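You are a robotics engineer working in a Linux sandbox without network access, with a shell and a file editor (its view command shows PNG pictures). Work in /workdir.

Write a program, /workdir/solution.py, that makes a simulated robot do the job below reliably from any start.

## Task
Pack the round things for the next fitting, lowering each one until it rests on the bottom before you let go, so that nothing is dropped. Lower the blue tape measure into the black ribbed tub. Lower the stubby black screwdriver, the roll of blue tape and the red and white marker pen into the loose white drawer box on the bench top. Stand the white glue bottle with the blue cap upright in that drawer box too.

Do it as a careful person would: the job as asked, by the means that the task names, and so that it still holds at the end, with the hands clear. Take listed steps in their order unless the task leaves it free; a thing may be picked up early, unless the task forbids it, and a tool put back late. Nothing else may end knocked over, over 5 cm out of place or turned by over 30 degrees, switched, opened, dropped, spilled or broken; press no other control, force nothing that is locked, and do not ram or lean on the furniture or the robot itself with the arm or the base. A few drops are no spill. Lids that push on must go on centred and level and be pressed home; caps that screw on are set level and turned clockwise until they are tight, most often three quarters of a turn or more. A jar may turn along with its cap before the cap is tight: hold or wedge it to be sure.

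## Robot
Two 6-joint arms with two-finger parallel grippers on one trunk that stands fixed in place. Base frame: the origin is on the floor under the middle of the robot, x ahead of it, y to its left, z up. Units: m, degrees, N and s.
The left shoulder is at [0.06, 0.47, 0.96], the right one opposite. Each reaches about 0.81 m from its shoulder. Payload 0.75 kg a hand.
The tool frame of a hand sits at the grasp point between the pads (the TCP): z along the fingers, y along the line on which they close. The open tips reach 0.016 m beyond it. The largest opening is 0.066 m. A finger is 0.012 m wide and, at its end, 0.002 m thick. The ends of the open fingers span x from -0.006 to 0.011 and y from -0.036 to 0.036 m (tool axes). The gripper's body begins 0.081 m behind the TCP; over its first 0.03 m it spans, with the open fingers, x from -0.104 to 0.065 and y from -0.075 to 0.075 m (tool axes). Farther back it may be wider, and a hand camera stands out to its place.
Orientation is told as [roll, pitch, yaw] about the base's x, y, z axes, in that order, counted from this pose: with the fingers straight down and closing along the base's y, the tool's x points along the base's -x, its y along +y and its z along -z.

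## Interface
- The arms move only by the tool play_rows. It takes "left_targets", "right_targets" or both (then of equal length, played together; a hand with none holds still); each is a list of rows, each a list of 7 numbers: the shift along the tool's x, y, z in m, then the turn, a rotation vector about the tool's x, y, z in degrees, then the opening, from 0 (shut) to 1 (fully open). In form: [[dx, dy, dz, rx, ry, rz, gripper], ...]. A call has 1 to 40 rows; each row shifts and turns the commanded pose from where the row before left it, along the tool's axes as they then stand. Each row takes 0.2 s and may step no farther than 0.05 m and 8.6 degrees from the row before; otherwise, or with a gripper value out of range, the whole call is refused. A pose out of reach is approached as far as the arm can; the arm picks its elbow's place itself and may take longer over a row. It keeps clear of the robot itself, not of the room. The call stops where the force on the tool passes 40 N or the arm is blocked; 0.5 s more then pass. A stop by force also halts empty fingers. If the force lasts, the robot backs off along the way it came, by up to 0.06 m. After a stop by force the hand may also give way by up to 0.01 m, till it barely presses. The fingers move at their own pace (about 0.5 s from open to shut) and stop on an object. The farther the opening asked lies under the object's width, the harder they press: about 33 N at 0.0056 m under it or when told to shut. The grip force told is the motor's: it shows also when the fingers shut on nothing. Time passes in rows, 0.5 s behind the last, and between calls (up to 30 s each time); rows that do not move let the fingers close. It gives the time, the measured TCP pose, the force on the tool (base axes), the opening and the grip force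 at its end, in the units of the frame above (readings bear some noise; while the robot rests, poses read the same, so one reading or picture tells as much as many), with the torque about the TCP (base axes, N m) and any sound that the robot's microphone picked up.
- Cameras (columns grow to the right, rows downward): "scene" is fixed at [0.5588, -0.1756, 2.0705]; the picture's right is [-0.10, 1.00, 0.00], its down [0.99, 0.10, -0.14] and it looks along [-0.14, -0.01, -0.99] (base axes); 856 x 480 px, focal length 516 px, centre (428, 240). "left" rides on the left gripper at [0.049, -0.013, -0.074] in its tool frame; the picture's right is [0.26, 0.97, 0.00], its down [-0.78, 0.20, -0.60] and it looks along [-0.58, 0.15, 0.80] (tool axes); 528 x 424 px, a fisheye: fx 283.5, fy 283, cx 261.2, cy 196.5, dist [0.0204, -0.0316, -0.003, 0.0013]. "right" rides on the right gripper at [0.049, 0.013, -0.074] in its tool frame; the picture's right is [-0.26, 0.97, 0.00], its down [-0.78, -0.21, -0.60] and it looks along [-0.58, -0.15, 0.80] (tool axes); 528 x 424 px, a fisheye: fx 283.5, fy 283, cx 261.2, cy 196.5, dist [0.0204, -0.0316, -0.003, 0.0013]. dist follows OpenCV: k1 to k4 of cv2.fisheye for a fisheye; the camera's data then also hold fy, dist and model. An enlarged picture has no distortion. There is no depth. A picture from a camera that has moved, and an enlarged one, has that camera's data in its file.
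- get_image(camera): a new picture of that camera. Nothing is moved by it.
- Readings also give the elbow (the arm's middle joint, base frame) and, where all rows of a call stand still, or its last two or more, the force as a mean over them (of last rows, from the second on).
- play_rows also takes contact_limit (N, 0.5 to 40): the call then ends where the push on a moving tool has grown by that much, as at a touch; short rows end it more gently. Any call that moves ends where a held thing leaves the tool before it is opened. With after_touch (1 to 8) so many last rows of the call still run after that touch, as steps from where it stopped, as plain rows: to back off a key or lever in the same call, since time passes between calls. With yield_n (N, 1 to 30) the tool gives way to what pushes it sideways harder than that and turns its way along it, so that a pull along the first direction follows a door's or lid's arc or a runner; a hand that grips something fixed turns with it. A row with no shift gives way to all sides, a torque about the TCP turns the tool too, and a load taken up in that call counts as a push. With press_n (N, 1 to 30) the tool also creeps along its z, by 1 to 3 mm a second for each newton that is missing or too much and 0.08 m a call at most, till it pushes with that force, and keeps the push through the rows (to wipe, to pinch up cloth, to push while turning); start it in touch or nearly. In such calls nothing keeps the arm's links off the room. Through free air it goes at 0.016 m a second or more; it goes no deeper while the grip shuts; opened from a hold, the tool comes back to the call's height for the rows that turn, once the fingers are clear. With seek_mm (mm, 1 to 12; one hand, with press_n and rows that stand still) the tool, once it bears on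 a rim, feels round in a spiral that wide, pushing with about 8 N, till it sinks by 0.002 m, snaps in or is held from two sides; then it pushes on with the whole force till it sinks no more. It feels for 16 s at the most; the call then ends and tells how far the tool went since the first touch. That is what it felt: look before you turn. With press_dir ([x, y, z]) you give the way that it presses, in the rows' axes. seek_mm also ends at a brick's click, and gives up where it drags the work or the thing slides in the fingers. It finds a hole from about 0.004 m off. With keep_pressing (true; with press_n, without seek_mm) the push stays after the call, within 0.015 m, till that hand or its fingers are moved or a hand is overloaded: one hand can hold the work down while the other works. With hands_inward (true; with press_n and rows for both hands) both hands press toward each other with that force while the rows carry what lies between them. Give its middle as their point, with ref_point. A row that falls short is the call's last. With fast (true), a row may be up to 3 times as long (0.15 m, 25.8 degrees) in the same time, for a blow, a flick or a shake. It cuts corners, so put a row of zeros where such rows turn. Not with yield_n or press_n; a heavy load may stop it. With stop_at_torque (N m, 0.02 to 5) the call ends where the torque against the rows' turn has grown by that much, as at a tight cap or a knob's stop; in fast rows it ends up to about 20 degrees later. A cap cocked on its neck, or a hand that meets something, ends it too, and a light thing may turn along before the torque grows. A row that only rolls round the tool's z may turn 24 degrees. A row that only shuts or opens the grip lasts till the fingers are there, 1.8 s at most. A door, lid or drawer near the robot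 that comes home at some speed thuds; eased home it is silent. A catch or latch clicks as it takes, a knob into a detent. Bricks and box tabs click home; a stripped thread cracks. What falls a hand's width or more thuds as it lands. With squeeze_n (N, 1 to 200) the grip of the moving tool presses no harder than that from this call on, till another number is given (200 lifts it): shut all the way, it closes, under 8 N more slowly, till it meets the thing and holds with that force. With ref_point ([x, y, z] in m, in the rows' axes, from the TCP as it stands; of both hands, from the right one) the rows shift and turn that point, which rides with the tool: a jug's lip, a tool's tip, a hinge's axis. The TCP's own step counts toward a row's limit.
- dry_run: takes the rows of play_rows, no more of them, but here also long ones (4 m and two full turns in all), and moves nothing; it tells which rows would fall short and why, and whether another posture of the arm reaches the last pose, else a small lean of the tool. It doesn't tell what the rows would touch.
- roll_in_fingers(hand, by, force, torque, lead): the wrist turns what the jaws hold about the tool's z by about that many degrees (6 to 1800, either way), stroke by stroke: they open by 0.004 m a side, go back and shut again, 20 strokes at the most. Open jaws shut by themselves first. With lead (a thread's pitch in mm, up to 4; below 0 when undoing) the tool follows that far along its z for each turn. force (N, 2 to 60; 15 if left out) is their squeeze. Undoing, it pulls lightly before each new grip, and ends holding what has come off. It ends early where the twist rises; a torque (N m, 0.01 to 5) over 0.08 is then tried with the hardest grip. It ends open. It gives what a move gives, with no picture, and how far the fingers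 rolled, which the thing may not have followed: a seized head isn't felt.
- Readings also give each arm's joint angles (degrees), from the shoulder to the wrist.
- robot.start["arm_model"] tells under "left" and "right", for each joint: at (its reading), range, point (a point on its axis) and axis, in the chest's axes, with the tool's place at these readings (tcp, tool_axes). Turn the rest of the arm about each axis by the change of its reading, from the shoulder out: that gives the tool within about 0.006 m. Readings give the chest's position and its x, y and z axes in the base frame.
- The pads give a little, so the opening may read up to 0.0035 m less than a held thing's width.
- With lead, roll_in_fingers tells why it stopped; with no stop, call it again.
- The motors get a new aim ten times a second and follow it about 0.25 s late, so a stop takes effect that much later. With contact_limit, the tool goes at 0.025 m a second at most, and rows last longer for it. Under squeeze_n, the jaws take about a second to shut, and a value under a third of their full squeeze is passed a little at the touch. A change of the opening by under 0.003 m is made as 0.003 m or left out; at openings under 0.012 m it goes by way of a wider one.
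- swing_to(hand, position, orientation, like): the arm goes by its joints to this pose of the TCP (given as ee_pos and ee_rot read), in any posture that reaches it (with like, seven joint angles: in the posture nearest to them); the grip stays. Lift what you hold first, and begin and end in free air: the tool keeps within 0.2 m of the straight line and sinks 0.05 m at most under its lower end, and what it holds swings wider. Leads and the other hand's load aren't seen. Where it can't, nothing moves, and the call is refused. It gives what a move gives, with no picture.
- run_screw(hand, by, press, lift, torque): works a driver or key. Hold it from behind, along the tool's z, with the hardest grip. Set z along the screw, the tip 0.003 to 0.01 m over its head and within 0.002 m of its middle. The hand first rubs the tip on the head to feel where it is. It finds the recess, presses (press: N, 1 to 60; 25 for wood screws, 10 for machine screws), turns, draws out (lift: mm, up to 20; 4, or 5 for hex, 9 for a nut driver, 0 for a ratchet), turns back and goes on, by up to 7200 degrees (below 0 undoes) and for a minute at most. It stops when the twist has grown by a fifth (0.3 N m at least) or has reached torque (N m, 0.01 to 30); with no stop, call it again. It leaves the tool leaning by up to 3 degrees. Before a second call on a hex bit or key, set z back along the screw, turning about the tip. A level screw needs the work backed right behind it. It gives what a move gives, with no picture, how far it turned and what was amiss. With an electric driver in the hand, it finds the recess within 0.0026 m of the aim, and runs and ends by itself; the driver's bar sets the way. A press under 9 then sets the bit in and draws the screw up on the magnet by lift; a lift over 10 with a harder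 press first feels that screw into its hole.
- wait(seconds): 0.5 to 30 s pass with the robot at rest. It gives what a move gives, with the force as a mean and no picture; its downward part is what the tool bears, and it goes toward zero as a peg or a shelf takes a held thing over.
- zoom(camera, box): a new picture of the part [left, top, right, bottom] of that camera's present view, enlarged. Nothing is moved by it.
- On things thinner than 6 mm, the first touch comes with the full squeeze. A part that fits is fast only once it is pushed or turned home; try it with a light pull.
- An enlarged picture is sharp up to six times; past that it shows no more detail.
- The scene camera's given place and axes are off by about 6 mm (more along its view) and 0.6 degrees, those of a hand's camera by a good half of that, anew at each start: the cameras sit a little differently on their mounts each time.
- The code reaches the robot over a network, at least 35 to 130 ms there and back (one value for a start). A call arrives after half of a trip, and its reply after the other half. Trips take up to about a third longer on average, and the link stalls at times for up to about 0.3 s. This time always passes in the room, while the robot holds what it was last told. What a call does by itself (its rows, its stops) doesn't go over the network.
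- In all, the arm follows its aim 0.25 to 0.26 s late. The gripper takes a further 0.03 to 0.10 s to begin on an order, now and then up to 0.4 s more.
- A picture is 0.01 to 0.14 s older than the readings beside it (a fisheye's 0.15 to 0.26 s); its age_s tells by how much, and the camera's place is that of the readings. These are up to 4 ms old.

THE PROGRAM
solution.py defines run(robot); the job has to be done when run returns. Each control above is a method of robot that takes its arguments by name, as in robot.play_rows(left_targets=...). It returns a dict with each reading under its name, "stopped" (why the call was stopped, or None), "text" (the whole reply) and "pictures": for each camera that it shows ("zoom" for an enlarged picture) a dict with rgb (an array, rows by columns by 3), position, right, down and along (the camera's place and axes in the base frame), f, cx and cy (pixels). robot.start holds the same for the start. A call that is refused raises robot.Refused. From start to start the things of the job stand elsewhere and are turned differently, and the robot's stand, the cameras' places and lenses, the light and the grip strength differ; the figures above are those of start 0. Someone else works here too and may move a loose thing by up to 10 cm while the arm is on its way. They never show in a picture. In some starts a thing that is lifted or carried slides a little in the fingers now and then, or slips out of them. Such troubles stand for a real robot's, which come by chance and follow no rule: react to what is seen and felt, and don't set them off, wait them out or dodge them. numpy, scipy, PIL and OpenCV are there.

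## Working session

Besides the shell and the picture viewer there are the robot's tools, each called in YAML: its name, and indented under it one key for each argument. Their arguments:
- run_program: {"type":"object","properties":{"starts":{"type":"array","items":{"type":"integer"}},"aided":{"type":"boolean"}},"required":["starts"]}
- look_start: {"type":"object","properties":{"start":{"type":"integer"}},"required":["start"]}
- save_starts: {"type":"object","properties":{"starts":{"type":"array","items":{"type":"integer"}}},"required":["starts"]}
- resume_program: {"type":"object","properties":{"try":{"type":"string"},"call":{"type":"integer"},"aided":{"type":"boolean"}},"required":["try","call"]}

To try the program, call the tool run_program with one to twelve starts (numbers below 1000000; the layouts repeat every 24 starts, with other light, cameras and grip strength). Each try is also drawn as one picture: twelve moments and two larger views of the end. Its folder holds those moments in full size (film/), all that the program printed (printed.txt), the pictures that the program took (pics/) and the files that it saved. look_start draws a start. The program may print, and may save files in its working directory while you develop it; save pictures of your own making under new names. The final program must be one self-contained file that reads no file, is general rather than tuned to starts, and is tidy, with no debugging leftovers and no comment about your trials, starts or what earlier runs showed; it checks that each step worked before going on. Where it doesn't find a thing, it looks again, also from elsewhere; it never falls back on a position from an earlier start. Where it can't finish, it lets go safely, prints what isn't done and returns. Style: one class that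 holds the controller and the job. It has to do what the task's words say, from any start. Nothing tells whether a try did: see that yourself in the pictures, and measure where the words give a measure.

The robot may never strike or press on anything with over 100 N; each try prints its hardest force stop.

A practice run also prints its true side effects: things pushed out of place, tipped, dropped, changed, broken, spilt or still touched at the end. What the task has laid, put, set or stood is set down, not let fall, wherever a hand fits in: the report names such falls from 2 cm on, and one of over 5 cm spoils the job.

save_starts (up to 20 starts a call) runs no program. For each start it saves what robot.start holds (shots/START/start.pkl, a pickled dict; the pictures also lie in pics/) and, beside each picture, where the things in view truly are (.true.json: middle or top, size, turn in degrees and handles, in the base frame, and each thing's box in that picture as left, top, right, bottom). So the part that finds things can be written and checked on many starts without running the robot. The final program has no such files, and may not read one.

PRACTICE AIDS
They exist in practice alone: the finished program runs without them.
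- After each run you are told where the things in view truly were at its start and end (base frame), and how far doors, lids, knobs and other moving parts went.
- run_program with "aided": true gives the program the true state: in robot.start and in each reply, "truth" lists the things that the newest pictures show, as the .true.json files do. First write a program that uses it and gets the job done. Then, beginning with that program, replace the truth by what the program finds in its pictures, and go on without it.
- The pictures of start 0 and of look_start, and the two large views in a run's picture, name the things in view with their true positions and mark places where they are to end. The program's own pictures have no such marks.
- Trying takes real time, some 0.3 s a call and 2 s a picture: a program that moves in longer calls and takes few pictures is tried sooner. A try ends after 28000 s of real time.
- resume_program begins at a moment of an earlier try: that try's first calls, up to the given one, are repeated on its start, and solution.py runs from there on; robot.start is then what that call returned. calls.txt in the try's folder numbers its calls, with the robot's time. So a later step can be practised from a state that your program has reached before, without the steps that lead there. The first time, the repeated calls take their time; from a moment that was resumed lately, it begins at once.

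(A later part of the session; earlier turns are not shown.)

View /workdir/viz/q9.png

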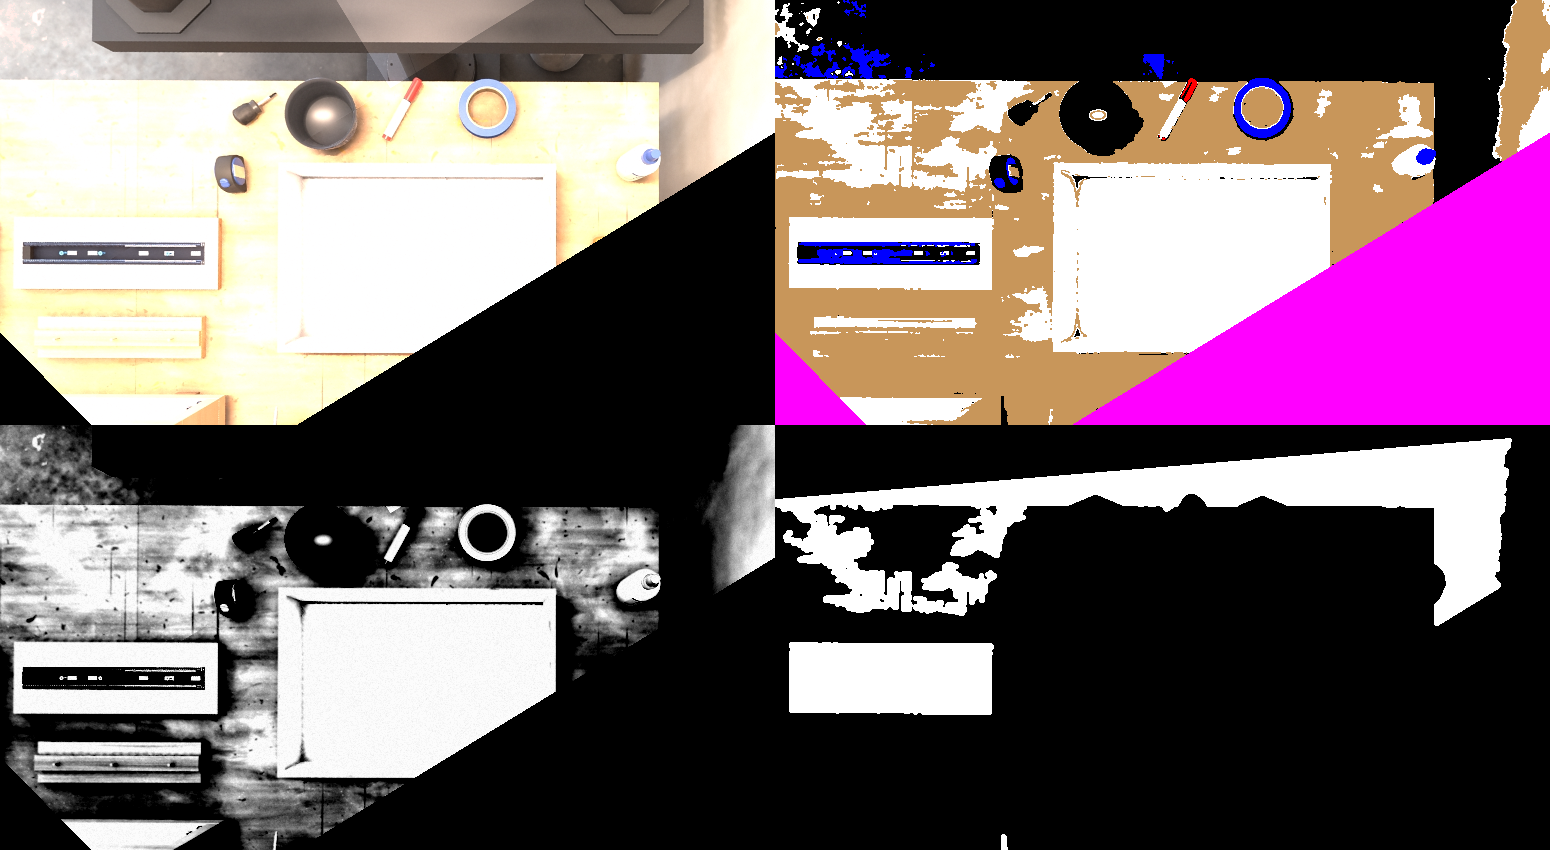

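```bash
cd /workdir/dev; ls; diff p1.bak6 p1_head.py; diff p2.bak6 p2_vision.py; diff p3.bak6 p3_rest.py; wc -l p1_head.py p2_vision.py p3_rest.py
```

```text
__pycache__
_all.py
b179.py
bb.py
build.sh
c179.py
cache
cl.py
col.py
colours.pkl
common.py
cp.py
cs.py
dp.py
dp2.py
dp3.py
dp4.py
ds.py
e1.py
e10.py
e2.py
e3.py
e4.py
e5.py
e6.py
e7.py
e8.py
e9.py
ed.py
ex.py
fo.py
fr.py
fr2.py
fr3.py
fr4.py
fr5.py
fr6.py
gf.py
grip.py
inject.off
kin.py
lg.py
mc.py
mc2.py
mc3.py
mc4.py
mk.py
mkset.py
mv.py
off.py
ov.py
ov2.py
p1.bak3
p1.bak4
p1.bak5
p1.bak6
p1_head.py
p2.bak3
p2.bak4
p2.bak5
p2.bak6
p2_vision.py
p3.bak3
p3.bak4
p3.bak5
p3.bak6
p3_rest.py
ph.py
plat.py
q1.py
q2.py
q216.py
q3.py
q4.py
q5.py
q6.py
q7.py
q8.py
q9.py
rec.py
reg.py
rf.py
rim.npy
rim.py
s6.py
sl.py
sm.sh
st1.py
st2.py
st3.py
t5.py
t6.py
tail_collect.py
tail_dev.py
tail_fr.py
tb.py
tips.py
tm.py
tp.py
tp2.py
ts.py
tv.py
tv2.py
tv3.py
tv4.py
v2.py
v3.py
350c350,351
<     Where red is burnt out it is kept above blue, since the gain would otherwise tint the highlights.
---
>     Where red is burnt out it is kept above blue, since the gain would otherwise tint the highlights. In a picture so
>     bright that even the wood's green is burnt out, blue alone tells wood from white.
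357c358
<     colours = (raw + 1.0) * view.gain * inside[..., None]
---
>     colours = (raw + 1.0) * view.gain
359c360,363
<     return colours.astype(np.float32)
---
>     if 220 * view.gain[1] < WOOD_COLOUR[1]:
>         restored = np.where(raw[..., 2:] > 248, [190, 170, 160], colours[..., 2:] * WOOD_COLOUR / WOOD_COLOUR[2])
>         colours = np.where(raw[..., 1:2] > 245, restored, colours)
>     return (colours * inside[..., None]).astype(np.float32)
380,381c384,388
<     """The gain that gives the wood its standard colour. The wood is the warmest of the common bright colours."""
<     colours = colours.reshape(-1, 3) + 1.0
---
>     """The gain that gives the wood its standard colour. The wood is the warmest of the common bright colours.
> 
>     Channels in which it is burnt out get the gain of blue, which burns out last.
>     """
>     colours = np.clip(colours.reshape(-1, 3), 1.0, 255)
384c391,393
<     return WOOD_COLOUR / np.median(bright[np.abs(coolness - np.percentile(coolness, 20)) < 0.05], 0)
---
>     wood = np.median(bright[np.abs(coolness - np.percentile(coolness, 20)) < 0.05], 0)
>     gain = WOOD_COLOUR / wood
>     return np.where(wood > 250, np.minimum(gain, gain[2]), gain)
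  458 p1_head.py
  287 p2_vision.py
  577 p3_rest.py
 1322 total
```

```bash
cd /workdir/dev; cat p1_head.py
```

```text
"""Packs a tape measure into a tub, and a screwdriver, a roll of tape, a marker and a glue bottle into a drawer box.

The overhead camera measures where everything lies, and its picture of the bench top is the frame of reference.
Each arm is calibrated against that picture by matching the wood grain that its hand camera sees. Every thing is then
moved by a grasp and a resting place that are checked for reach and clearance, and is lowered until it is felt to rest.

Lengths are in metres and angles in radians. A pose is a 4 x 4 matrix; most helpers also take stacks of poses.
"""
import itertools
from collections import Counter
from types import SimpleNamespace as Record

import cv2
import numpy as np
from scipy.optimize import least_squares
from scipy.spatial.transform import Rotation

DEG = np.pi / 180


# ---------------------------------------------------------------------------------------------------------- geometry

def turn(axis, angle):
    """Pose that turns about the x (0), y (1) or z (2) axis."""
    angle = np.asarray(angle, float)
    pose = np.broadcast_to(np.eye(4), angle.shape + (4, 4)).copy()
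    i, j = (axis + 1) % 3, (axis + 2) % 3
    pose[..., i, i] = pose[..., j, j] = np.cos(angle)
    pose[..., j, i], pose[..., i, j] = np.sin(angle), -np.sin(angle)
    return pose


def shift(x=0.0, y=0.0, z=0.0):
    """Pose that shifts without turning."""
    offset = np.stack(np.broadcast_arrays(x, y, z), -1)
    pose = np.broadcast_to(np.eye(4), offset.shape[:-1] + (4, 4)).copy()
    pose[..., :3, 3] = offset
    return pose


def pose_from(position, rotation):
    pose = shift(*np.moveaxis(np.asarray(position, float), -1, 0))
    pose[..., :3, :3] = rotation
    return pose


def pointing_down(yaw=0.0, lean=0.0, roll=0.0):
    """Tool orientation: fingers down, then rolled sideways, leant forward and turned about the vertical."""
    return turn(2, yaw) @ turn(1, -np.asarray(lean)) @ turn(0, roll) @ turn(1, np.pi)


def carry(pose, points):
    """The points, given in a pose's own frame, in the frame outside it."""
    return points @ np.swapaxes(pose[..., :3, :3], -1, -2) + pose[..., None, :3, 3]


def heading(pose):
    return np.arctan2(pose[..., 1, 0], pose[..., 0, 0])


def wrap(angle):
    return (angle + np.pi) % (2 * np.pi) - np.pi


def lattice(*axes):
    """All combinations of the given coordinates, one a row."""
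    return np.stack(np.meshgrid(*axes, indexing="ij"), -1).reshape(-1, len(axes))


def lathe(axis, *profile):
    """Points on a body of revolution about the x (0) or z (2) axis, from pairs of (place on the axis, radius)."""
    angle = np.arange(24) * np.pi / 12
    rings = [np.stack([np.full(24, at), r * np.cos(angle), r * np.sin(angle)], 1) for at, r in profile]
    return np.roll(np.vstack(rings), axis, 1)


def climb(score, start, steps, rounds=5):
    """Pattern search for the parameters with the highest score; the steps are halved in each round."""
    directions = lattice(*[[-1, 0, 1]] * len(steps))
    directions = directions[np.isin(np.abs(directions).sum(1), (1, 2))]
    best, top = np.array(start, float), score(start)
    for halving in range(rounds):
        moves = np.unique(directions * steps, axis=0) / 2 ** halving
        improved = True
        while improved:
            improved = False
            for move in moves:
                value = score(best + move)
                if value > top:
                    best, top, improved = best + move, value, True
    return best, top


# ------------------------------------------------------------------------------------------------------------- robot

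SIDE = {"left": 1, "right": -1}
FULL_OPENING = 0.066
FINGER_X = 0.0022                                       # the fingers' middle line in the tool frame
TIP_CORNERS = np.array([[0.0076, -0.034, 0.016], [0.0076, 0.034, 0.016]])      # as a hand camera sees them, open
PLATFORM_FRONT, PLATFORM_TOP, SHOULDER_TOP = 0.185, 0.84, 1.0
# Working ranges of azimuth, shoulder, elbow, forearm roll, wrist pitch and wrist roll. The elbow stays bent, since
# joint friction reads as a large force on a stretched arm, and the wrist stays away from its singularity.
JOINT_LOW = np.array([-120, -45, 41, -100, 22, -165]) * DEG
JOINT_HIGH = np.array([120, 66, 150, 100, 120, 165]) * DEG
FAST, MODERATE, SLOW, CREEP = 0.035, 0.02, 0.01, 0.006          # metres a row
JOINT_COMFORT = np.array([5, 5, 20, 50, 15, 60]) * DEG           # nearer to the ends of the ranges, a pose costs more
HOVER = {"pick": 0.08, "bench": 0.05, "tub": 0.1, "box": 0.125}  # the hand comes straight down from these heights
GAPS = np.array([2, 4, 6, 8, 10, 13, 16, 20, 25, 30]) / 1000    # the steps in which room is measured
SLIDE = 0.02                                                    # a load may come to hang that much lower on the way
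RELAY_COST = 2.0                                                # what it costs to put a thing down and take it anew
MOST_TRIES = 8                                                  # for each thing
# Poses of the left hand from which it looks at the bench: x, y, z, and yaw and lean in degrees. The right mirrors them.
LOOKOUTS = [(0.29, 0.27, 1.07, -70, 0), (0.33, 0.36, 1.07, 10, 0), (0.37, 0.30, 1.07, -85, 20),
            (0.33, 0.10, 1.06, 25, 0), (0.34, 0.08, 1.06, -100, 15)]


def forward(arm, joints):
    """Tool pose for the joint angles."""
    q = np.moveaxis(np.asarray(joints), -1, 0)
    upper, fore, hand = (shift(z=length) for length in arm.links)
    return (shift(*arm.shoulder) @ turn(2, q[0]) @ turn(1, q[1]) @ upper @ turn(1, q[2]) @ fore
            @ turn(2, q[3]) @ turn(1, q[4]) @ turn(2, q[5]) @ hand)


def wrist_offset(arm, tool):
    return tool[..., :3, 3] - arm.links[2] * tool[..., :3, 2] - arm.shoulder


def inverse(arm, tool):
    """Joint angles for a tool pose, elbow up. A pose out of reach gives a straight elbow."""
    upper, fore, _ = arm.links
    x, y, z = np.moveaxis(wrist_offset(arm, tool), -1, 0)
    azimuth = np.arctan2(y, x)
    elbow = np.arccos(np.clip((x * x + y * y + z * z - upper ** 2 - fore ** 2) / (2 * upper * fore), -1, 1))
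    shoulder = np.arctan2(np.hypot(x, y), z) - np.arctan2(fore * np.sin(elbow), upper + fore * np.cos(elbow))
    w = turn(1, -shoulder - elbow) @ turn(2, -azimuth) @ tool
    return np.stack([azimuth, shoulder, elbow, np.arctan2(w[..., 1, 2], w[..., 0, 2]),
                     np.arccos(np.clip(w[..., 2, 2], -1, 1)), np.arctan2(w[..., 2, 1], -w[..., 2, 0])], -1)


def lean_into_reach(arm, tools):
    """The poses, each leant outward about its TCP by as much as it takes to keep the elbow bent."""
    tools = tools.copy()
    outward = tools[:, :3, 3] - arm.shoulder
    azimuth = np.arctan2(outward[:, 1], outward[:, 0])
    nudge = (turn(2, azimuth) @ turn(1, -0.5 * DEG) @ turn(2, -azimuth))[:, :3, :3]
    for _ in range(60):
        stretched = inverse(arm, tools)[:, 2] < JOINT_LOW[2]
        if not stretched.any():
            break
        tools[stretched, :3, :3] = nudge[stretched] @ tools[stretched, :3, :3]
    return tools


def trailing(joints, direction):
    """How far each joint comes to rest behind its command, from friction and weight, after moving in that direction."""
    weight = np.sin(joints[1])
    return np.where(direction > 0, [0.1, 0.23 - 0.67 * weight, 0.1, 0.2, 0.1, 0.1],
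                    [-0.1, -1.33 - 1.85 * weight, -0.77, -0.2, -0.35, -0.1]) * DEG


def sweep(arm, start, end):
    """Closely spaced tool poses from start to end, going round the shoulder and never unwinding the wrist."""
    def polar(tool):
        x, y, z = tool[:3, 3] - arm.shoulder
        roll, pitch, yaw = Rotation.from_matrix((tool @ turn(1, np.pi))[:3, :3]).as_euler("xyz")
        azimuth, wrist = np.arctan2(y, x), inverse(arm, tool)[5]
        return np.array([np.hypot(x, y), azimuth, z, wrap(yaw - azimuth + wrist) - wrist, -pitch, roll])

    a, b = polar(start), polar(end)
    count = int(np.linalg.norm((b - a) * [1, 0.6, 1, 0.12, 0.2, 0.2]) / 0.008) + 2
    radius, azimuth, z, yaw, lean, roll = np.linspace(a, b, count).T
    places = shift(*arm.shoulder) @ shift(radius * np.cos(azimuth), radius * np.sin(azimuth), z)
    return lean_into_reach(arm, places @ pointing_down(azimuth + yaw, lean, roll))


def finger_points(opening):
    """Points on the outline of both wedge-shaped fingers, in the tool frame."""
    depth, across, outer = lattice(np.linspace(0, 0.09, 10), [-1, 0, 1], [0, 1]).T
    half_width = np.interp(depth, [0, 0.071, 0.09], [0.006, 0.029, 0.022])
    flank = opening / 2 + np.where(outer, np.interp(depth, [0, 0.066], [0.003, 0.029]), 0.001 + 0.07 * depth)
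    return np.stack([np.stack([FINGER_X + across * half_width, side * flank, 0.016 - depth], 1) for side in (-1, 1)])


HAND_POINTS = np.vstack([
    lattice([-0.02, FINGER_X, 0.024], np.linspace(-0.077, 0.077, 13), [-0.075]),            # finger rail
    lattice([-0.033, 0.037], np.linspace(-0.077, 0.077, 9), [-0.1]),
    lattice([0.035, 0.05, 0.066], [-0.024, -0.008, 0.008, 0.024], [-0.073, -0.092]),        # hand camera
    lattice([-0.107, -0.085, -0.06], [-0.025, 0, 0.025], [-0.096, -0.13]),                  # bracket
    lattice([-0.033, 0, 0.033], [-0.033, 0.033], np.linspace(-0.115, -0.235, 7)),           # wrist
])


# ------------------------------------------------------------------------------------------------------------ things

BENCH = 0.82
BOX_HALF, BOX_WALL, BOX_RUNNER, BOX_HEIGHT, BOX_FLOOR = np.array([0.2525, 0.1725]), 0.0135, 0.011, 0.1, 0.008
TUB_INNER, TUB_RIM, TUB_RADIUS, TUB_HEIGHT, TUB_FLOOR = 0.048, 0.061, 0.067, 0.071, 0.004
FLOOR = {"bench": BENCH, "tub": BENCH + TUB_FLOOR, "box": BENCH + BOX_FLOOR}
CLUTTER_HEIGHT = 0.04                                   # of the tools and parts that lie about
WALL_GAP = 0.11                                         # from the bench's left edge to the wall of the room
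JOB = {"tape measure": "tub", "screwdriver": "box", "tape roll": "box", "marker": "box", "glue bottle": "box"}
STEP = {"tape measure": 1, "screwdriver": 2, "tape roll": 2, "marker": 2, "glue bottle": 3}

UNSEEN, WOOD, WHITE, DARK, BLUE, RED = range(6)
# For each paint: how well a pixel of each label above agrees with it, and the mix of the logarithms of red, green
# and blue that steps up at its edge.
PAINT = {"black": ((0, -1, -0.5, 1, 0, -1), (-1.3, 0, 0)), "black or blue": ((0, -0.5, 0, 1, 1, -1), (-1.5, 0, 0.3)),
         "blue": ((0, -1, -1, 0, 1, -1), (-1.5, 0, 0.75)), "red": ((0, -0.5, -0.5, -0.5, -1, 1), (1.5, -1.7, 0)),
         "white": ((0, -0.5, 1, 0, 0, 0), (-1.5, 0, 3)), "steel": ((0, 0, 1, 1, 1, -1), (-3, 0, 1)),
         "hole": ((0, 1, 1, 0, -1, 0), (1.5, 0, -0.75))}


def tape_case():
    """Points on the tape measure's case: an arch on a flat foot, with a disc on either side."""
    angle = np.arange(9) * np.pi / 8
    arch = np.stack([0.034 * np.cos(angle) - 0.001, 0.031 + 0.034 * np.sin(angle)], 1)
    x, z = np.vstack([arch, [[-0.035, 0.015], [-0.032, 0], [-0.01, 0], [0.013, 0], [0.036, 0], [0.036, 0.018]]]).T
    discs = carry(shift(z=0.034) @ turn(0, 90 * DEG), lathe(2, (-0.0175, 0.021), (0.0175, 0.021)))
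    return np.vstack([np.stack([x, np.full(len(x), y), z], 1) for y in (-0.0145, 0.0145)] + [discs])


# parts: convex pieces with their paint and their weight in a match, in the order in which they cover each other.
# rests: the ways in which the thing can lie, first the one that it is to end in.
# key: the labels, the place and the inner, outer and surrounding radius of the patch by which it is first spotted.
# squeeze: how hard the fingers close on it, in newtons.
SHAPES = {
    "tub": Record(
        parts=[("black", 0.3, lathe(2, (0, 0.054), (0.071, 0.067))), ("black", 0.7, lathe(2, (0.071, 0.067)))],
        rests=[shift()], round=True, key=((DARK, BLUE), (0, 0, 0.06), 0.025, 0.06, 0.08)),
    "tape measure": Record(
        parts=[("black or blue", 0.75, tape_case()),
               ("blue", 0.25, carry(shift(0.02, 0, 0.057) @ turn(1, 33 * DEG),
                                    lathe(2, (0, 0.0085), (0.003, 0.0075))))],
        rests=[shift()], round=False, key=((DARK, BLUE), (0, 0, 0.05), 0, 0.016, 0.045), squeeze=30),
    "screwdriver": Record(
        parts=[("steel", 0.3, carry(shift(z=-0.005), lathe(0, (0, 0.003), (0.0475, 0.003)))),
               ("black", 0.7, lathe(0, (-0.0475, 0.011), (-0.042, 0.016), (-0.028, 0.0175), (0.003, 0.012)))],
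        rests=[shift(z=0.0165)], round=False, key=((DARK,), (-0.023, 0, 0), 0, 0.016, 0.032), squeeze=30),
    "tape roll": Record(
        parts=[("blue", 0.7, lathe(2, (0, 0.055), (0.024, 0.055))), ("hole", 0.3, lathe(2, (0.024, 0.041)))],
        rests=[shift()], round=True, key=((BLUE,), (0, 0, 0.02), 0.043, 0.054, 0.065), squeeze=25),
    "marker": Record(
        parts=[("white", 0.35, lathe(0, (-0.058, 0.008), (0.018, 0.008))),
               ("red", 0.45, lathe(0, (0.021, 0.0092), (0.0675, 0.0085))),
               ("red", 0.2, lathe(0, (-0.0675, 0.007), (-0.059, 0.007)))],
        rests=[shift(z=0.009)], round=False, key=((RED,), (0.044, 0, 0), 0, 0.009, 0.026), squeeze=30),
    "glue bottle": Record(
        parts=[("white", 0.3, lathe(2, (0, 0.026), (0.005, 0.028), (0.11, 0.028), (0.127, 0.015))),
               ("blue", 0.4, lathe(2, (0.127, 0.014), (0.142, 0.014))),
               ("blue", 0.3, lathe(2, (0.142, 0.0095), (0.17, 0.0085)))],
        rests=[shift(), shift(x=-0.085, z=0.028) @ turn(1, 90 * DEG)], round=True,
        key=((BLUE,), (0, 0, 0.142), 0, 0.011, 0.035), squeeze=20),
}

# The grips on each thing, in its own frame: x and y of the place that is gripped, the height of the fingertips, the
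# tool z that comes over that place, the width there, a cost, and the tool's leans in degrees with their costs.
LEANS = {0: 0, 14: 0.1, -14: 0.2, 28: 0.4, -28: 0.6, 40: 1.0, -40: 1.2}
GRIPS = {
    "tape measure": [(0, 0, 0.031, 0, 0.032, 0, LEANS)],
    "screwdriver": [(-0.026, 0, -0.0115, 0, 0.035, 0, LEANS)],
    "tape roll": [(0, 0.0465, 0.006, -0.004, 0.017, 0, {0: 0, 12: 0.2, -12: 0.3, 24: 0.7, -24: 0.9, 34: 1.5})],
    "marker": [(x, 0, -0.007, 0, 0.017, cost, LEANS) for x, cost in ((0.002, 0), (-0.035, 0.6), (0.038, 0.6))],
    "glue bottle": [(0, 0, 0.128, 0.008, 0.028, 0, {30: 0, 42: 0.1, 15: 0.3, 52: 0.6}),
                    (0, 0, 0.065, 0.002, 0.056, 1.5, {52: 0, 45: 0.3, 60: 0.3})],
}
# Less sure grips, for a thing that lies so close to something that the fingers have no room for the others.
SPARE_GRIPS = {
    "tape measure": [(0, 0, 0.045, 0.006, 0.031, 3, LEANS)],
    "screwdriver": [(-0.005, 0, -0.009, 0.004, 0.029, 3, LEANS), (0.024, 0, -0.012, 0.008, 0.005, 6, LEANS)],
    "marker": [(x, 0, -0.006, 0.006, 0.017, 3, LEANS) for x in (-0.054, 0.058)],
}


def outline_points(name):
    """Points on a thing's surface, close enough together for judging clearances."""
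    pieces = []
    for *_, points in SHAPES[name].parts:
        first, second = np.array_split(points, 2)
        pieces += [points[::3], ((first + second) / 2)[::4]]
    return np.vstack(pieces)


def grips_on(name, spare):
    """The ways to hold a thing: its pose in the tool frame, the width gripped and a cost."""
    for x, y, tips, pad, width, cost, leans in GRIPS[name] + (SPARE_GRIPS.get(name, []) if spare else []):
        for yaw, lean in itertools.product((0,) if SHAPES[name].round else (0, 180), leans):
            attitude = pointing_down(yaw * DEG, lean * DEG)
            ahead = carry(attitude, np.array([[FINGER_X, 0, pad]]))[0]
            lowest = carry(attitude, finger_points(width)[0])[:, 2].min()
            tool = shift(x - ahead[0], y - ahead[1], tips - lowest) @ attitude
            yield Record(name=name, pose=np.linalg.inv(tool), width=width, cost=cost + leans[lean])


def gaps_to(name, poses, points):
    """How far each set of points (columns) stays from the thing at each of its resting poses (rows)."""
    outline = outline_points(name)
    low, high = outline.min(0), outline.max(0)
    radius = (high - low)[1] / 2
    gaps = []
    for inverse_pose in np.linalg.inv(poses):
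        x, y, z = np.moveaxis(carry(inverse_pose, points), -1, 0)
        aside = np.hypot(x - np.clip(x, low[0] + radius, high[0] - radius), y) - radius
        gaps.append(np.maximum(aside, z - high[2]).min(-1))
    return np.array(gaps)


def clearance(terrain, points):
    """The widest of the GAPS that each set of points keeps from the terrain, or zero."""
    ceilings = terrain.ceilings[cells_of(points)]
    return np.append(0, GAPS)[(points[..., 2:] > ceilings).all(-2).sum(-1)]


def crowding(gap, least, ample):
    """Cost of a gap: none if it is ample, 1 at its least, and out of the question below that."""
    return np.where(gap < least, np.inf, (np.maximum(ample - gap, 0) / (ample - least)) ** 2)


# ---------------------------------------------------------------------------------------------------------- pictures

MAP_CORNER, MAP_SIZE = np.array([0.1, -0.8]), np.array([0.85, 1.55])        # the part of the room that is mapped
CELL = 0.002                                            # the size of the map's cells
WOOD_COLOUR = np.array([190.0, 140.0, 95.0])            # pictures are balanced so that the bench top has this colour
FISHEYE_RIM = 1.05                                      # in focal lengths; beyond it a hand camera's picture fades out


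def view_of(picture):
    """A picture with its camera: lens data, and a pose whose x, y and z are right, down and along."""
    axes = Rotation.from_matrix(np.stack([picture[key] for key in ("right", "down", "along")], 1)).as_matrix()
    return Record(rgb=picture["rgb"], pose=pose_from(picture["position"], axes), dist=picture.get("dist"),
                  focal=np.array([picture["f"], picture.get("fy", picture["f"])]),
                  centre=np.array([picture["cx"], picture["cy"]]), gain=np.ones(3), hidden=[])


def project(view, points):
    """Pixel coordinates of the points; whole numbers are the middles of pixels."""
    local = (points - view.pose[:3, 3]) @ view.pose[:3, :3]
    if view.dist is None:
        scale = 1 / np.maximum(local[..., 2:], 1e-3)
    else:
        radius = np.linalg.norm(local[..., :2], axis=-1, keepdims=True) + 1e-9
        angle = np.arctan2(radius, local[..., 2:])
        scale = angle * np.polyval([*view.dist[::-1], 1], np.minimum(angle, 1.5) ** 2) / radius
    return local[..., :2] * scale * view.focal + view.centre - 0.5


def sample(view, points):
    """The balanced colours that the view shows at a grid of points; black where it doesn't reach.

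    Where red is burnt out it is kept above blue, since the gain would otherwise tint the highlights. In a picture so
    bright that even the wood's green is burnt out, blue alone tells wood from white.
    """
    pixels = project(view, points).astype(np.float32)
    raw = cv2.remap(view.rgb, pixels[..., 0], pixels[..., 1], cv2.INTER_LINEAR, borderMode=cv2.BORDER_REPLICATE)
    inside = ((pixels >= 0) & (pixels <= np.array(view.rgb.shape[1::-1]) - 1)).all(-1)
    if view.dist is not None:
        inside &= np.linalg.norm((pixels - view.centre) / view.focal, axis=-1) < FISHEYE_RIM
    colours = (raw + 1.0) * view.gain
    colours[..., 0] = np.maximum(colours[..., 0], (raw[..., 0] > 240) * 1.2 * colours[..., 2])
    if 220 * view.gain[1] < WOOD_COLOUR[1]:
        restored = np.where(raw[..., 2:] > 248, [190, 170, 160], colours[..., 2:] * WOOD_COLOUR / WOOD_COLOUR[2])
        colours = np.where(raw[..., 1:2] > 245, restored, colours)
    return (colours * inside[..., None]).astype(np.float32)


def cells_of(points):
    """Rows and columns of the map's cells under the points."""
    cells = np.clip((points[..., :2] - MAP_CORNER) / CELL + 0.5, 0, MAP_SIZE / CELL - 1).astype(int)
    return cells[..., 0], cells[..., 1]


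def map_points(step=CELL, height=BENCH):
    x, y = (corner + step * np.arange(round(size / step)) for corner, size in zip(MAP_CORNER, MAP_SIZE))
    return lattice(x, y, [height]).reshape(len(x), len(y), 3)


def disc(radius):
    """A round patch of the map's cells."""
    size = round(radius / CELL)
    return (np.hypot(*np.mgrid[-size:size + 1, -size:size + 1]) < size + 0.4).astype(np.uint8)


def balance(colours):
    """The gain that gives the wood its standard colour. The wood is the warmest of the common bright colours.

    Channels in which it is burnt out get the gain of blue, which burns out last.
    """
    colours = np.clip(colours.reshape(-1, 3), 1.0, 255)
    bright = colours[colours[:, 0] > 0.5 * np.percentile(colours[:, 0], 90)]
    coolness = bright[:, 2] / bright[:, 0]
    wood = np.median(bright[np.abs(coolness - np.percentile(coolness, 20)) < 0.05], 0)
    gain = WOOD_COLOUR / wood
    return np.where(wood > 250, np.minimum(gain, gain[2]), gain)


def label(colours):
    red, green, blue = np.moveaxis(cv2.GaussianBlur(colours, (0, 0), 0.7), -1, 0)
    wood = blue < np.interp(green, [35, 50, 100, 200], [0.5, 0.72, 0.76, 0.82]) * green
    return np.select([colours[..., 0] == 0, blue > 0.92 * red + 5, (green < 0.6 * red) & (red > 90), wood, red < 115],
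                     [UNSEEN, BLUE, RED, WOOD, DARK], WHITE).astype(np.uint8)


def grain(colours):
    """The fine pattern of the wood at even contrast, zero off the wood, and where the wood is."""
    def blur(image, sigma):
        return cv2.GaussianBlur(image, (0, 0), sigma)

    wood = cv2.erode((label(blur(colours, 1.5) * (colours > 0)) == WOOD).astype(np.uint8), np.ones((7, 7), np.uint8))
    wood = wood.astype(np.float32)
    light = np.log(colours[..., 1] + 0.5 * colours[..., 2] + 8) * wood
    detail = (blur(light, 1.3) / (blur(wood, 1.3) + 1e-4) - blur(light, 5) / (blur(wood, 5) + 1e-4)) * wood
    contrast = np.sqrt(blur(detail ** 2, 12) / (blur(wood, 12) + 1e-3)) + 0.004
    return np.tanh(detail / contrast / 2), wood


def fill(canvas, pixels, value):
    """Fills the convex hull of the pixels, and gives its corners."""
    hull = cv2.convexHull(np.round(np.clip(pixels, -2000, 2000) * 16).astype(np.int32))
    cv2.fillConvexPoly(canvas, hull, value, shift=4)
    return hull[:, 0] / 16


def walk_round(corners, count=40):
    """Evenly spaced points on a convex polygon, and the outward normals there."""
    loop = np.vstack([corners, corners[:1]])
    distance = np.concatenate([[0], np.cumsum(np.hypot(*np.diff(loop, axis=0).T))])
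    points = np.stack([np.interp(np.arange(count) / count * distance[-1], distance, values) for values in loop.T], 1)
    across = (np.roll(points, -1, 0) - np.roll(points, 1, 0))[:, ::-1] * [1, -1]
    return points, across / (np.hypot(*across.T)[:, None] + 1e-9)


def appraise(near, name, pose):
    """How well a thing at that pose explains a close-up: its parts must have their colours and edges, and end there.

    The score is 1 at the best. With it come the shares of the thing that are seen, and that show bare ground instead.
    """
    parts, canvas = SHAPES[name].parts, np.zeros_like(near.labels)
    outlines = [fill(canvas, project(near, carry(pose, points)), 6 * number)
                for number, (*_, points) in enumerate(parts, 1)]
    coded = canvas + near.labels
    counts = cv2.calcHist([coded], [0], None, [24], [0, 24]).reshape(4, 6)[1:]
    match = Record(score=0, seen=0, bare=0)
    larger_tool = (DARK, RED) if near.in_box else (DARK, RED, WHITE)        # what would show beyond a look-alike part
    for number, ((paint, weight, _), outline, count) in enumerate(zip(parts, outlines, counts), 1):
        agreement, mix = PAINT[paint]
        points, normals = walk_round(outline)
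        probes = (points + np.array([-2.5, -1, 1, 2.5, 6])[:, None, None] * normals).astype(np.float32)
        inside, *_, outside = cv2.remap(coded, probes, None, cv2.INTER_NEAREST)
        exposed = inside // 6 <= number
        shades = cv2.remap(near.shades, probes, None, cv2.INTER_LINEAR, borderValue=(np.nan,) * 3) @ mix
        spill = np.isin(outside, larger_tool) * (name in ("tape measure", "screwdriver"))
        edges = (np.tanh(shades[0] + shades[1] - shades[2] - shades[3]) - spill)[exposed]
        share = count / (count.sum() + 1e-9)
        match.score += weight * 0.4 * (share @ agreement) / max(share[WOOD:].sum(), 0.6)
        match.score += weight * 0.6 * np.nansum(edges) / max(np.isfinite(edges).sum(), 0.5 * len(edges), 10)
        match.seen += weight * share[WOOD:].sum()
        match.bare += weight * (share[WOOD] * (agreement[WOOD] < 0) + share[WHITE] * (near.in_box and paint == "black"))
    return match
```

```bash
cd /workdir/dev; cat p2_vision.py
```

```text
# --------------------------------------------------------------------------------------------------- controller and job

class Packer:
    """Does the job. A step that doesn't work out raises RuntimeError, and the job then starts from a new survey."""

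    def __init__(self, robot):
        self.robot = robot
        self.reading = robot.start
        self.arms = {hand: self.new_arm(hand) for hand in SIDE}
        self.things = {}            # what the last survey found: name -> pose, way of resting, height of its support
        self.scene = self.bench_grain = None
        self.bench_corner, self.clutter = shift(0.2, 0.5), np.zeros(map_points().shape[:2], bool)
        self.tries = Counter()      # by name: how often a move has been tried,
        self.relays = Counter()     # how often the thing has been laid on the bench,
        self.delays = Counter()     # how often no move was found for it,
        self.alarms = Counter()     # and how often it seemed to have been moved
        self.lowered = set()        # the things that have been set down in their containers

    def new_arm(self, hand):
        """An arm as its motors tell it ("read"), as it truly is ("true"), and the state of its control."""
        model, start = self.robot.start["arm_model"][hand], self.robot.start
        places = np.array([model["point"][1], model["point"][3], model["point"][5], model["tcp"]])
        links = np.linalg.norm(np.diff(places, axis=0), axis=1)
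        read = Record(shoulder=places[0] + start["chest position"], links=links)
        tool = self.read_tool(hand)
        return Record(hand=hand, read=read, true=read, offsets=np.zeros(6), errors=np.zeros(16),
                      mount=np.linalg.inv(tool) @ view_of(start["pictures"][hand]).pose, mount_error=np.eye(4),
                      gain=None, sightings=[], tip_pixels=None, command=tool, adrift=True,
                      opening=FULL_OPENING, held=None)

    # ---- seeing

    def photograph_scene(self):
        """The overhead view at twice its resolution, put together from four enlarged quarters."""
        height, width = self.robot.start["pictures"]["scene"]["rgb"].shape[:2]
        quarters = [[view_of(self.robot.zoom(camera="scene", box=[x, y, x + width // 2, y + height // 2])
                             ["pictures"]["zoom"]) for x in (0, width // 2)] for y in (0, height // 2)]
        view = quarters[0][0]
        view.rgb = np.vstack([np.hstack([quarter.rgb for quarter in row]) for row in quarters])
        view.gain = balance(sample(view, map_points(0.005)[20:120]))
        return view

    def photograph_from(self, arm):
        """The hand camera's view, from where that camera is believed to be, with what the hand hides."""
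        view = view_of(self.robot.get_image(camera=arm.hand)["pictures"][arm.hand])
        view.joints = inverse(arm.read, view.pose @ np.linalg.inv(arm.mount))
        view.pose = self.camera_pose(arm, view.joints)
        view.gain = balance(view.rgb) if arm.gain is None else arm.gain
        tool = forward(arm.true, view.joints + arm.offsets)
        view.hidden = list(carry(tool, finger_points(self.reading[f"{arm.hand}_width"])[:, :48]))
        if arm.held:
            view.hidden += [carry(tool @ arm.held.pose, points) for *_, points in SHAPES[arm.held.name].parts]
        return view

    @staticmethod
    def camera_pose(arm, joints):
        return forward(arm.true, joints + arm.offsets) @ arm.mount_error @ arm.mount

    def close_up(self, view, centre, radius, dark=False):
        """An undistorted view of the surroundings of a point at a millimetre a pixel, as labels and log colours.

        Unseen is what the hand or the box's walls hide, and the dark floor beyond the bench if a dark thing is sought.
        """
        eye, size = view.pose[:3, 3], int(radius * 1000)
        aim = Rotation.align_vectors([centre - eye], [[0, 0, 1]])[0].as_matrix()
        focal = np.linalg.norm(centre - eye) * 1000
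        near = Record(pose=pose_from(eye, aim), dist=None, focal=focal, centre=size + 0.5,
                      in_box=self.support_at(centre) > BENCH)
        down, right = (np.mgrid[:2 * size, :2 * size] - size) / focal
        rays = np.stack([right, down, np.ones_like(down)], -1) @ aim.T
        colours = sample(view, eye + rays)
        near.labels, hidden = label(colours), np.zeros(down.shape, np.uint8)
        for points in view.hidden:
            fill(hidden, project(near, points), 1)
        near.labels[cv2.dilate(hidden, np.ones((9, 9), np.uint8)) > 0] = UNSEEN
        ground, level, rim = (eye + rays * (height - eye[2]) / np.minimum(rays[..., 2:], -1e-3)
                              for height in (BENCH, centre[2], BENCH + BOX_HEIGHT))
        if centre[2] < BENCH + BOX_HEIGHT:
            least, most = np.sort([self.depth_in_box(level), self.depth_in_box(rim)], 0)
            near.labels[(least < 0.002) & (most > -BOX_WALL - 0.002)] = UNSEEN
        if dark:
            near.labels[(self.bench_margin(ground) < 0.002) & (near.labels != BLUE)] = UNSEEN
        near.shades = np.log(cv2.GaussianBlur(colours, (0, 0), 0.6) + 10)
        near.shades[near.labels == UNSEEN] = np.nan
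        return near

    def bench_margin(self, points):
        """How far inside the bench top's edges the points lie."""
        return (carry(np.linalg.inv(self.bench_corner), points)[..., :2] * [1, -1]).min(-1)

    def survey(self):
        """Finds the bench, the box and the things in a new overhead picture."""
        self.scene = self.photograph_scene()
        labels = label(sample(self.scene, map_points()))
        if self.bench_grain is None:
            self.bench_corner = self.find_bench(labels)
            self.bench_grain = grain(sample(self.scene, map_points(0.001)))[0]
        expected, self.things = self.things, {}
        self.find_things([self.scene], expected)
        self.clutter = self.find_clutter(labels)

    @staticmethod
    def find_bench(labels):
        """The pose of the bench top's front left corner; to the right and to the back the top goes beyond reach."""
        wood = cv2.morphologyEx((labels == WOOD).astype(np.uint8), cv2.MORPH_OPEN, np.ones((5, 5), np.uint8))
        _, regions, sizes, _ = cv2.connectedComponentsWithStats(wood)
        wood = np.isin(regions, 1 + np.flatnonzero(sizes[1:, cv2.CC_STAT_AREA] > 2000))
        points = map_points()[wood]
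        if len(points) < 10000:
            raise RuntimeError("the bench top can't be seen")
        edges = []
        for yaw in np.arange(-5, 5.1, 0.25) * DEG:
            x, y, _ = carry(turn(2, -yaw), points).T
            front, left = np.percentile(x, 0.2), np.percentile(y, 99.8)
            edges.append(((x < front + 0.006).sum() + (y > left - 0.006).sum(), yaw, front, left))
        _, yaw, front, left = max(edges)
        return turn(2, yaw) @ shift(front, left)

    def find_things(self, views, expected=()):
        """Adds to the known things those that are still missing, show in a view and are contradicted by none."""
        if box := self.things.get("box") or self.find_box(views):
            self.things["box"] = box
        else:
            return
        missing = [name for name in SHAPES if name not in self.things and not self.holder_of(name)]
        found = [thing for view in views for thing in self.matches(missing, view, expected)]
        for thing in sorted(found, key=lambda thing: -thing.quality):
            if thing.quality > 0.5 and thing.name not in self.things and not self.is_taken(thing):
                if all(self.bareness(thing, view) <= 0.3 for view in views):
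                    self.things[thing.name] = thing
        for view in views:
            if "tub" in self.things and "tape measure" in missing:
                self.look_into_tub(view)

    def matches(self, names, view, expected):
        """What could be the named things.

        It counts for a match if it is where it was expected, and against it if it lies fallen over, above all if the
        thing hasn't been handled yet.
        """
        points = map_points()
        labels = label(sample(view, points))
        labels[(self.bench_margin(points) < 0) & (labels < BLUE)] = UNSEEN
        spots = [(name, spot) for name in names for spot in self.spot(name, points, labels)]
        found = [thing for name, spot in spots for thing in self.fit(name, view, spot)]
        found += [self.refit(self.look_at(expected[name], view), expected[name]) for name in names if name in expected]
        for thing in found:
            stayed = thing.name in expected and np.linalg.norm((thing.pose - expected[thing.name].pose)[:3, 3]) < 0.012
            thing.quality += 0.08 * stayed - thing.way * (0.06 if self.tries[thing.name] else 0.15)
        return found

    def look_into_tub(self, view):
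        """Against the black tub, only the tape measure's blue trim shows that it is in there."""
        tub = self.things["tub"].pose
        near = self.close_up(view, tub[:3, 3] + [0, 0, TUB_HEIGHT], TUB_RADIUS + 0.02)
        mouth = np.zeros_like(near.labels)
        fill(mouth, project(near, carry(tub, lathe(2, (TUB_HEIGHT, TUB_RIM - 0.004)))), 1)
        if np.count_nonzero(near.labels[mouth > 0] == BLUE) > 150:
            self.things["tape measure"] = Record(name="tape measure", pose=tub @ shift(z=TUB_FLOOR), way=0,
                                                 support=FLOOR["tub"])

    def search(self, name):
        """Looks for a missing thing with the hand cameras, from several sides."""
        views = []
        for arm in self.arms.values():
            if not arm.held:
                views += [self.look_from(arm, lookout) for lookout in LOOKOUTS]
                self.park(arm)
        for view in views:
            view.hidden += [carry(thing.pose, points) for other, thing in self.things.items() if other in JOB
                            for *_, points in SHAPES[other].parts]
        self.find_things([self.scene] + views)
        if name not in self.things:
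            raise RuntimeError(f"the {name} can't be found")

    def look_from(self, arm, lookout):
        x, y, z, yaw, lean = lookout
        side = SIDE[arm.hand]
        self.travel(arm, shift(x, side * y, z) @ pointing_down(side * yaw * DEG, lean * DEG), FULL_OPENING)
        return self.photograph_from(arm)

    def is_taken(self, thing):
        """Whether the thing's place is taken, by a wall of the box or by a known thing that explains what is seen."""
        depths = self.depth_in_box(carry(thing.pose, outline_points(thing.name)))
        if depths.max() > 0.008 - BOX_WALL and depths.min() < -0.008:
            return True
        key = carry(thing.pose, np.array([SHAPES[thing.name].key[1]]))[0, :2]
        return any(np.linalg.norm(carry(other.pose, np.array([SHAPES[name].key[1]]))[0, :2] - key) < 0.02
                   for name, other in self.things.items() if name in JOB and thing.name in JOB)

    @staticmethod
    def find_box(views):
        """The box, found by its rim, which is wood-coloured all round a white inside; None if it doesn't show."""
        colours = np.array([sample(view, map_points(CELL, BENCH + BOX_HEIGHT)) for view in views])
        coolness, lit = colours[..., 2] / (colours[..., 1] + 1e-3), colours[..., 0] > 100
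        warmth = (np.clip((0.815 - coolness) / 0.09, -0.5, 0.5) * lit).sum(0) / lit.sum(0).clip(1).astype(np.float32)
        along, depth = lattice(np.linspace(-0.95, 0.95, 40), [0.002, 0.005, 0.009]).T
        inner = BOX_HALF - BOX_WALL
        bands = np.array([np.vstack([np.roll(np.stack([side * (inner[k] + out * depth), along * inner[1 - k]], 1), k, 1)
                                     for k in (0, 1) for side in (-1, 1)]) for out in (1, -1)])

        def contrast(place):
            cells = ((bands @ turn(2, place[2])[:2, :2].T + place[:2] - MAP_CORNER) / CELL).astype(np.float32)
            on_rim, inside = cv2.remap(warmth, cells[..., 1], cells[..., 0], cv2.INTER_LINEAR)
            return np.mean(on_rim - inside)

        coarse, guesses = cv2.resize(warmth, None, fx=0.5, fy=0.5, interpolation=cv2.INTER_AREA), []
        for yaw in np.arange(0, 180, 2) * DEG:
            kernel = np.zeros((161, 161), np.float32)
            cells = np.round(bands @ turn(2, yaw)[:2, :2].T / (2 * CELL)).astype(int) + 80
            kernel[cells[..., 0], cells[..., 1]] = [[1], [-1]]
            _, top, _, (column, row) = cv2.minMaxLoc(cv2.filter2D(coarse, -1, kernel, borderType=cv2.BORDER_CONSTANT))
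            guesses.append((top, *(MAP_CORNER + 2 * CELL * np.array([row, column])), yaw))
        (x, y, yaw), quality = climb(contrast, np.array(max(guesses)[1:]), [0.004, 0.004, DEG])
        return Record(pose=shift(x, y, BENCH) @ turn(2, yaw)) if quality > 0.3 else None

    @staticmethod
    def spot(name, points, labels):
        """A few places on the bench top in line with a patch of the thing's key colour and size."""
        colours, _, inner, outer, around = SHAPES[name].key
        radius = np.hypot(*np.mgrid[-48:49, -48:49]) * 0.002
        patch, ring = (radius >= inner) & (radius <= outer), (radius > around) & (radius < around + 0.012)
        kernel = patch / patch.sum() - 0.7 * ring / ring.sum()
        response = cv2.filter2D(np.isin(labels, colours).astype(np.float32), -1, kernel.astype(np.float32))
        response[points[..., 0] > 0.85] = 0
        spots = []
        while len(spots) < 6 and response.max() > 0.35:
            column, row = cv2.minMaxLoc(response)[3]
            spots.append(points[row, column])
            cv2.circle(response, (column, row), 22, 0, -1)
        return spots

    def fit(self, name, view, spot):
        """For each way of resting and either way round, the thing's pose near the spot that best matches the view."""
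        shape, eye = SHAPES[name], view.pose[:3, 3]
        for way, rest in enumerate(shape.rests):
            key = carry(rest, np.array([shape.key[1]]))[0]
            support = self.support_at(spot + (eye - spot) * key[2] / (eye[2] - BENCH))
            place = spot + (eye - spot) * (support + key[2] - BENCH) / (eye[2] - BENCH)
            radius = np.linalg.norm(outline_points(name) - shape.key[1], axis=1).max() + 0.03
            near = self.close_up(view, place, radius, name in ("tub", "tape measure", "screwdriver"))
            offsets, yaws = np.array([-0.007, 0, 0.007]), np.arange(1 if shape.round and way == 0 else 24) * 15 * DEG
            x, y, yaws = lattice(place[0] + offsets, place[1] + offsets, yaws).T
            poses = shift(x, y, support) @ turn(2, yaws) @ shift(*-key[:2]) @ rest
            scores = np.array([appraise(near, name, pose).score for pose in poses])
            for index in {scores.argmax(), np.argmax(scores - (np.cos(yaws - yaws[scores.argmax()]) > 0))}:
                if scores[index] > 0.15:
                    yield self.refit(near, Record(name=name, pose=poses[index], way=way, support=support))

    @staticmethod
    def refit(near, thing):
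        """The thing, slid and turned on its support to where it best matches a close-up, with the match's quality."""
        name, middle = thing.name, thing.pose[:3, 3]

        def pose_at(move):
            return shift(*middle) @ shift(move[0], move[1]) @ turn(2, move[2]) @ shift(*-middle) @ thing.pose

        steps = [0.008, 0.008, 0 if SHAPES[name].round and thing.way == 0 else 14 * DEG]
        move, quality = climb(lambda move: appraise(near, name, pose_at(move)).score, np.zeros(3), steps)
        seen = appraise(near, name, pose_at(move)).seen
        return Record(**{**vars(thing), "pose": pose_at(move), "quality": quality - max(0.6 - seen, 0)})

    def support_at(self, place):
        """Height of what a thing at that place rests on."""
        return FLOOR["box" if self.depth_in_box(place[None])[0] > 0 else "bench"]

    def depth_in_box(self, points):
        """How far inside the box's walls the points lie, seen from above."""
        local = carry(np.linalg.inv(self.things["box"].pose), points)
        return (BOX_HALF - BOX_WALL - np.abs(local[..., :2])).min(-1)

    def find_clutter(self, labels):
        """Map of all that lies on the bench, less the known things and their shadows. Small pale patches are sun."""
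        known, eye = np.zeros_like(labels), self.scene.pose[:3, 3]
        box = lattice([-1, 1], [-1, 1], [0, 1]) * [BOX_HALF[0] + BOX_RUNNER, BOX_HALF[1], BOX_HEIGHT]
        for name, thing in self.things.items():
            outline = carry(thing.pose, box if name == "box" else outline_points(name))
            shadow = eye + (outline - eye) * (BENCH - eye[2]) / (outline[:, 2:] - eye[2])
            fill(known, (shadow[:, 1::-1] - MAP_CORNER[::-1]) / CELL, 1)
        known = np.where(labels == WHITE, cv2.dilate(known, disc(0.006)), cv2.dilate(known, disc(0.016)))
        other = (labels > WOOD) & (known == 0) & (self.bench_margin(map_points()) > 0.01)
        other = cv2.morphologyEx(other.astype(np.uint8), cv2.MORPH_OPEN, disc(0.004))
        _, regions, sizes, _ = cv2.connectedComponentsWithStats(other)
        coloured = np.bincount(regions.ravel(), labels.ravel() > WHITE)
        return (other > 0) & ((coloured > 25) | (sizes[:, cv2.CC_STAT_AREA] * CELL ** 2 > 0.012))[regions]
```

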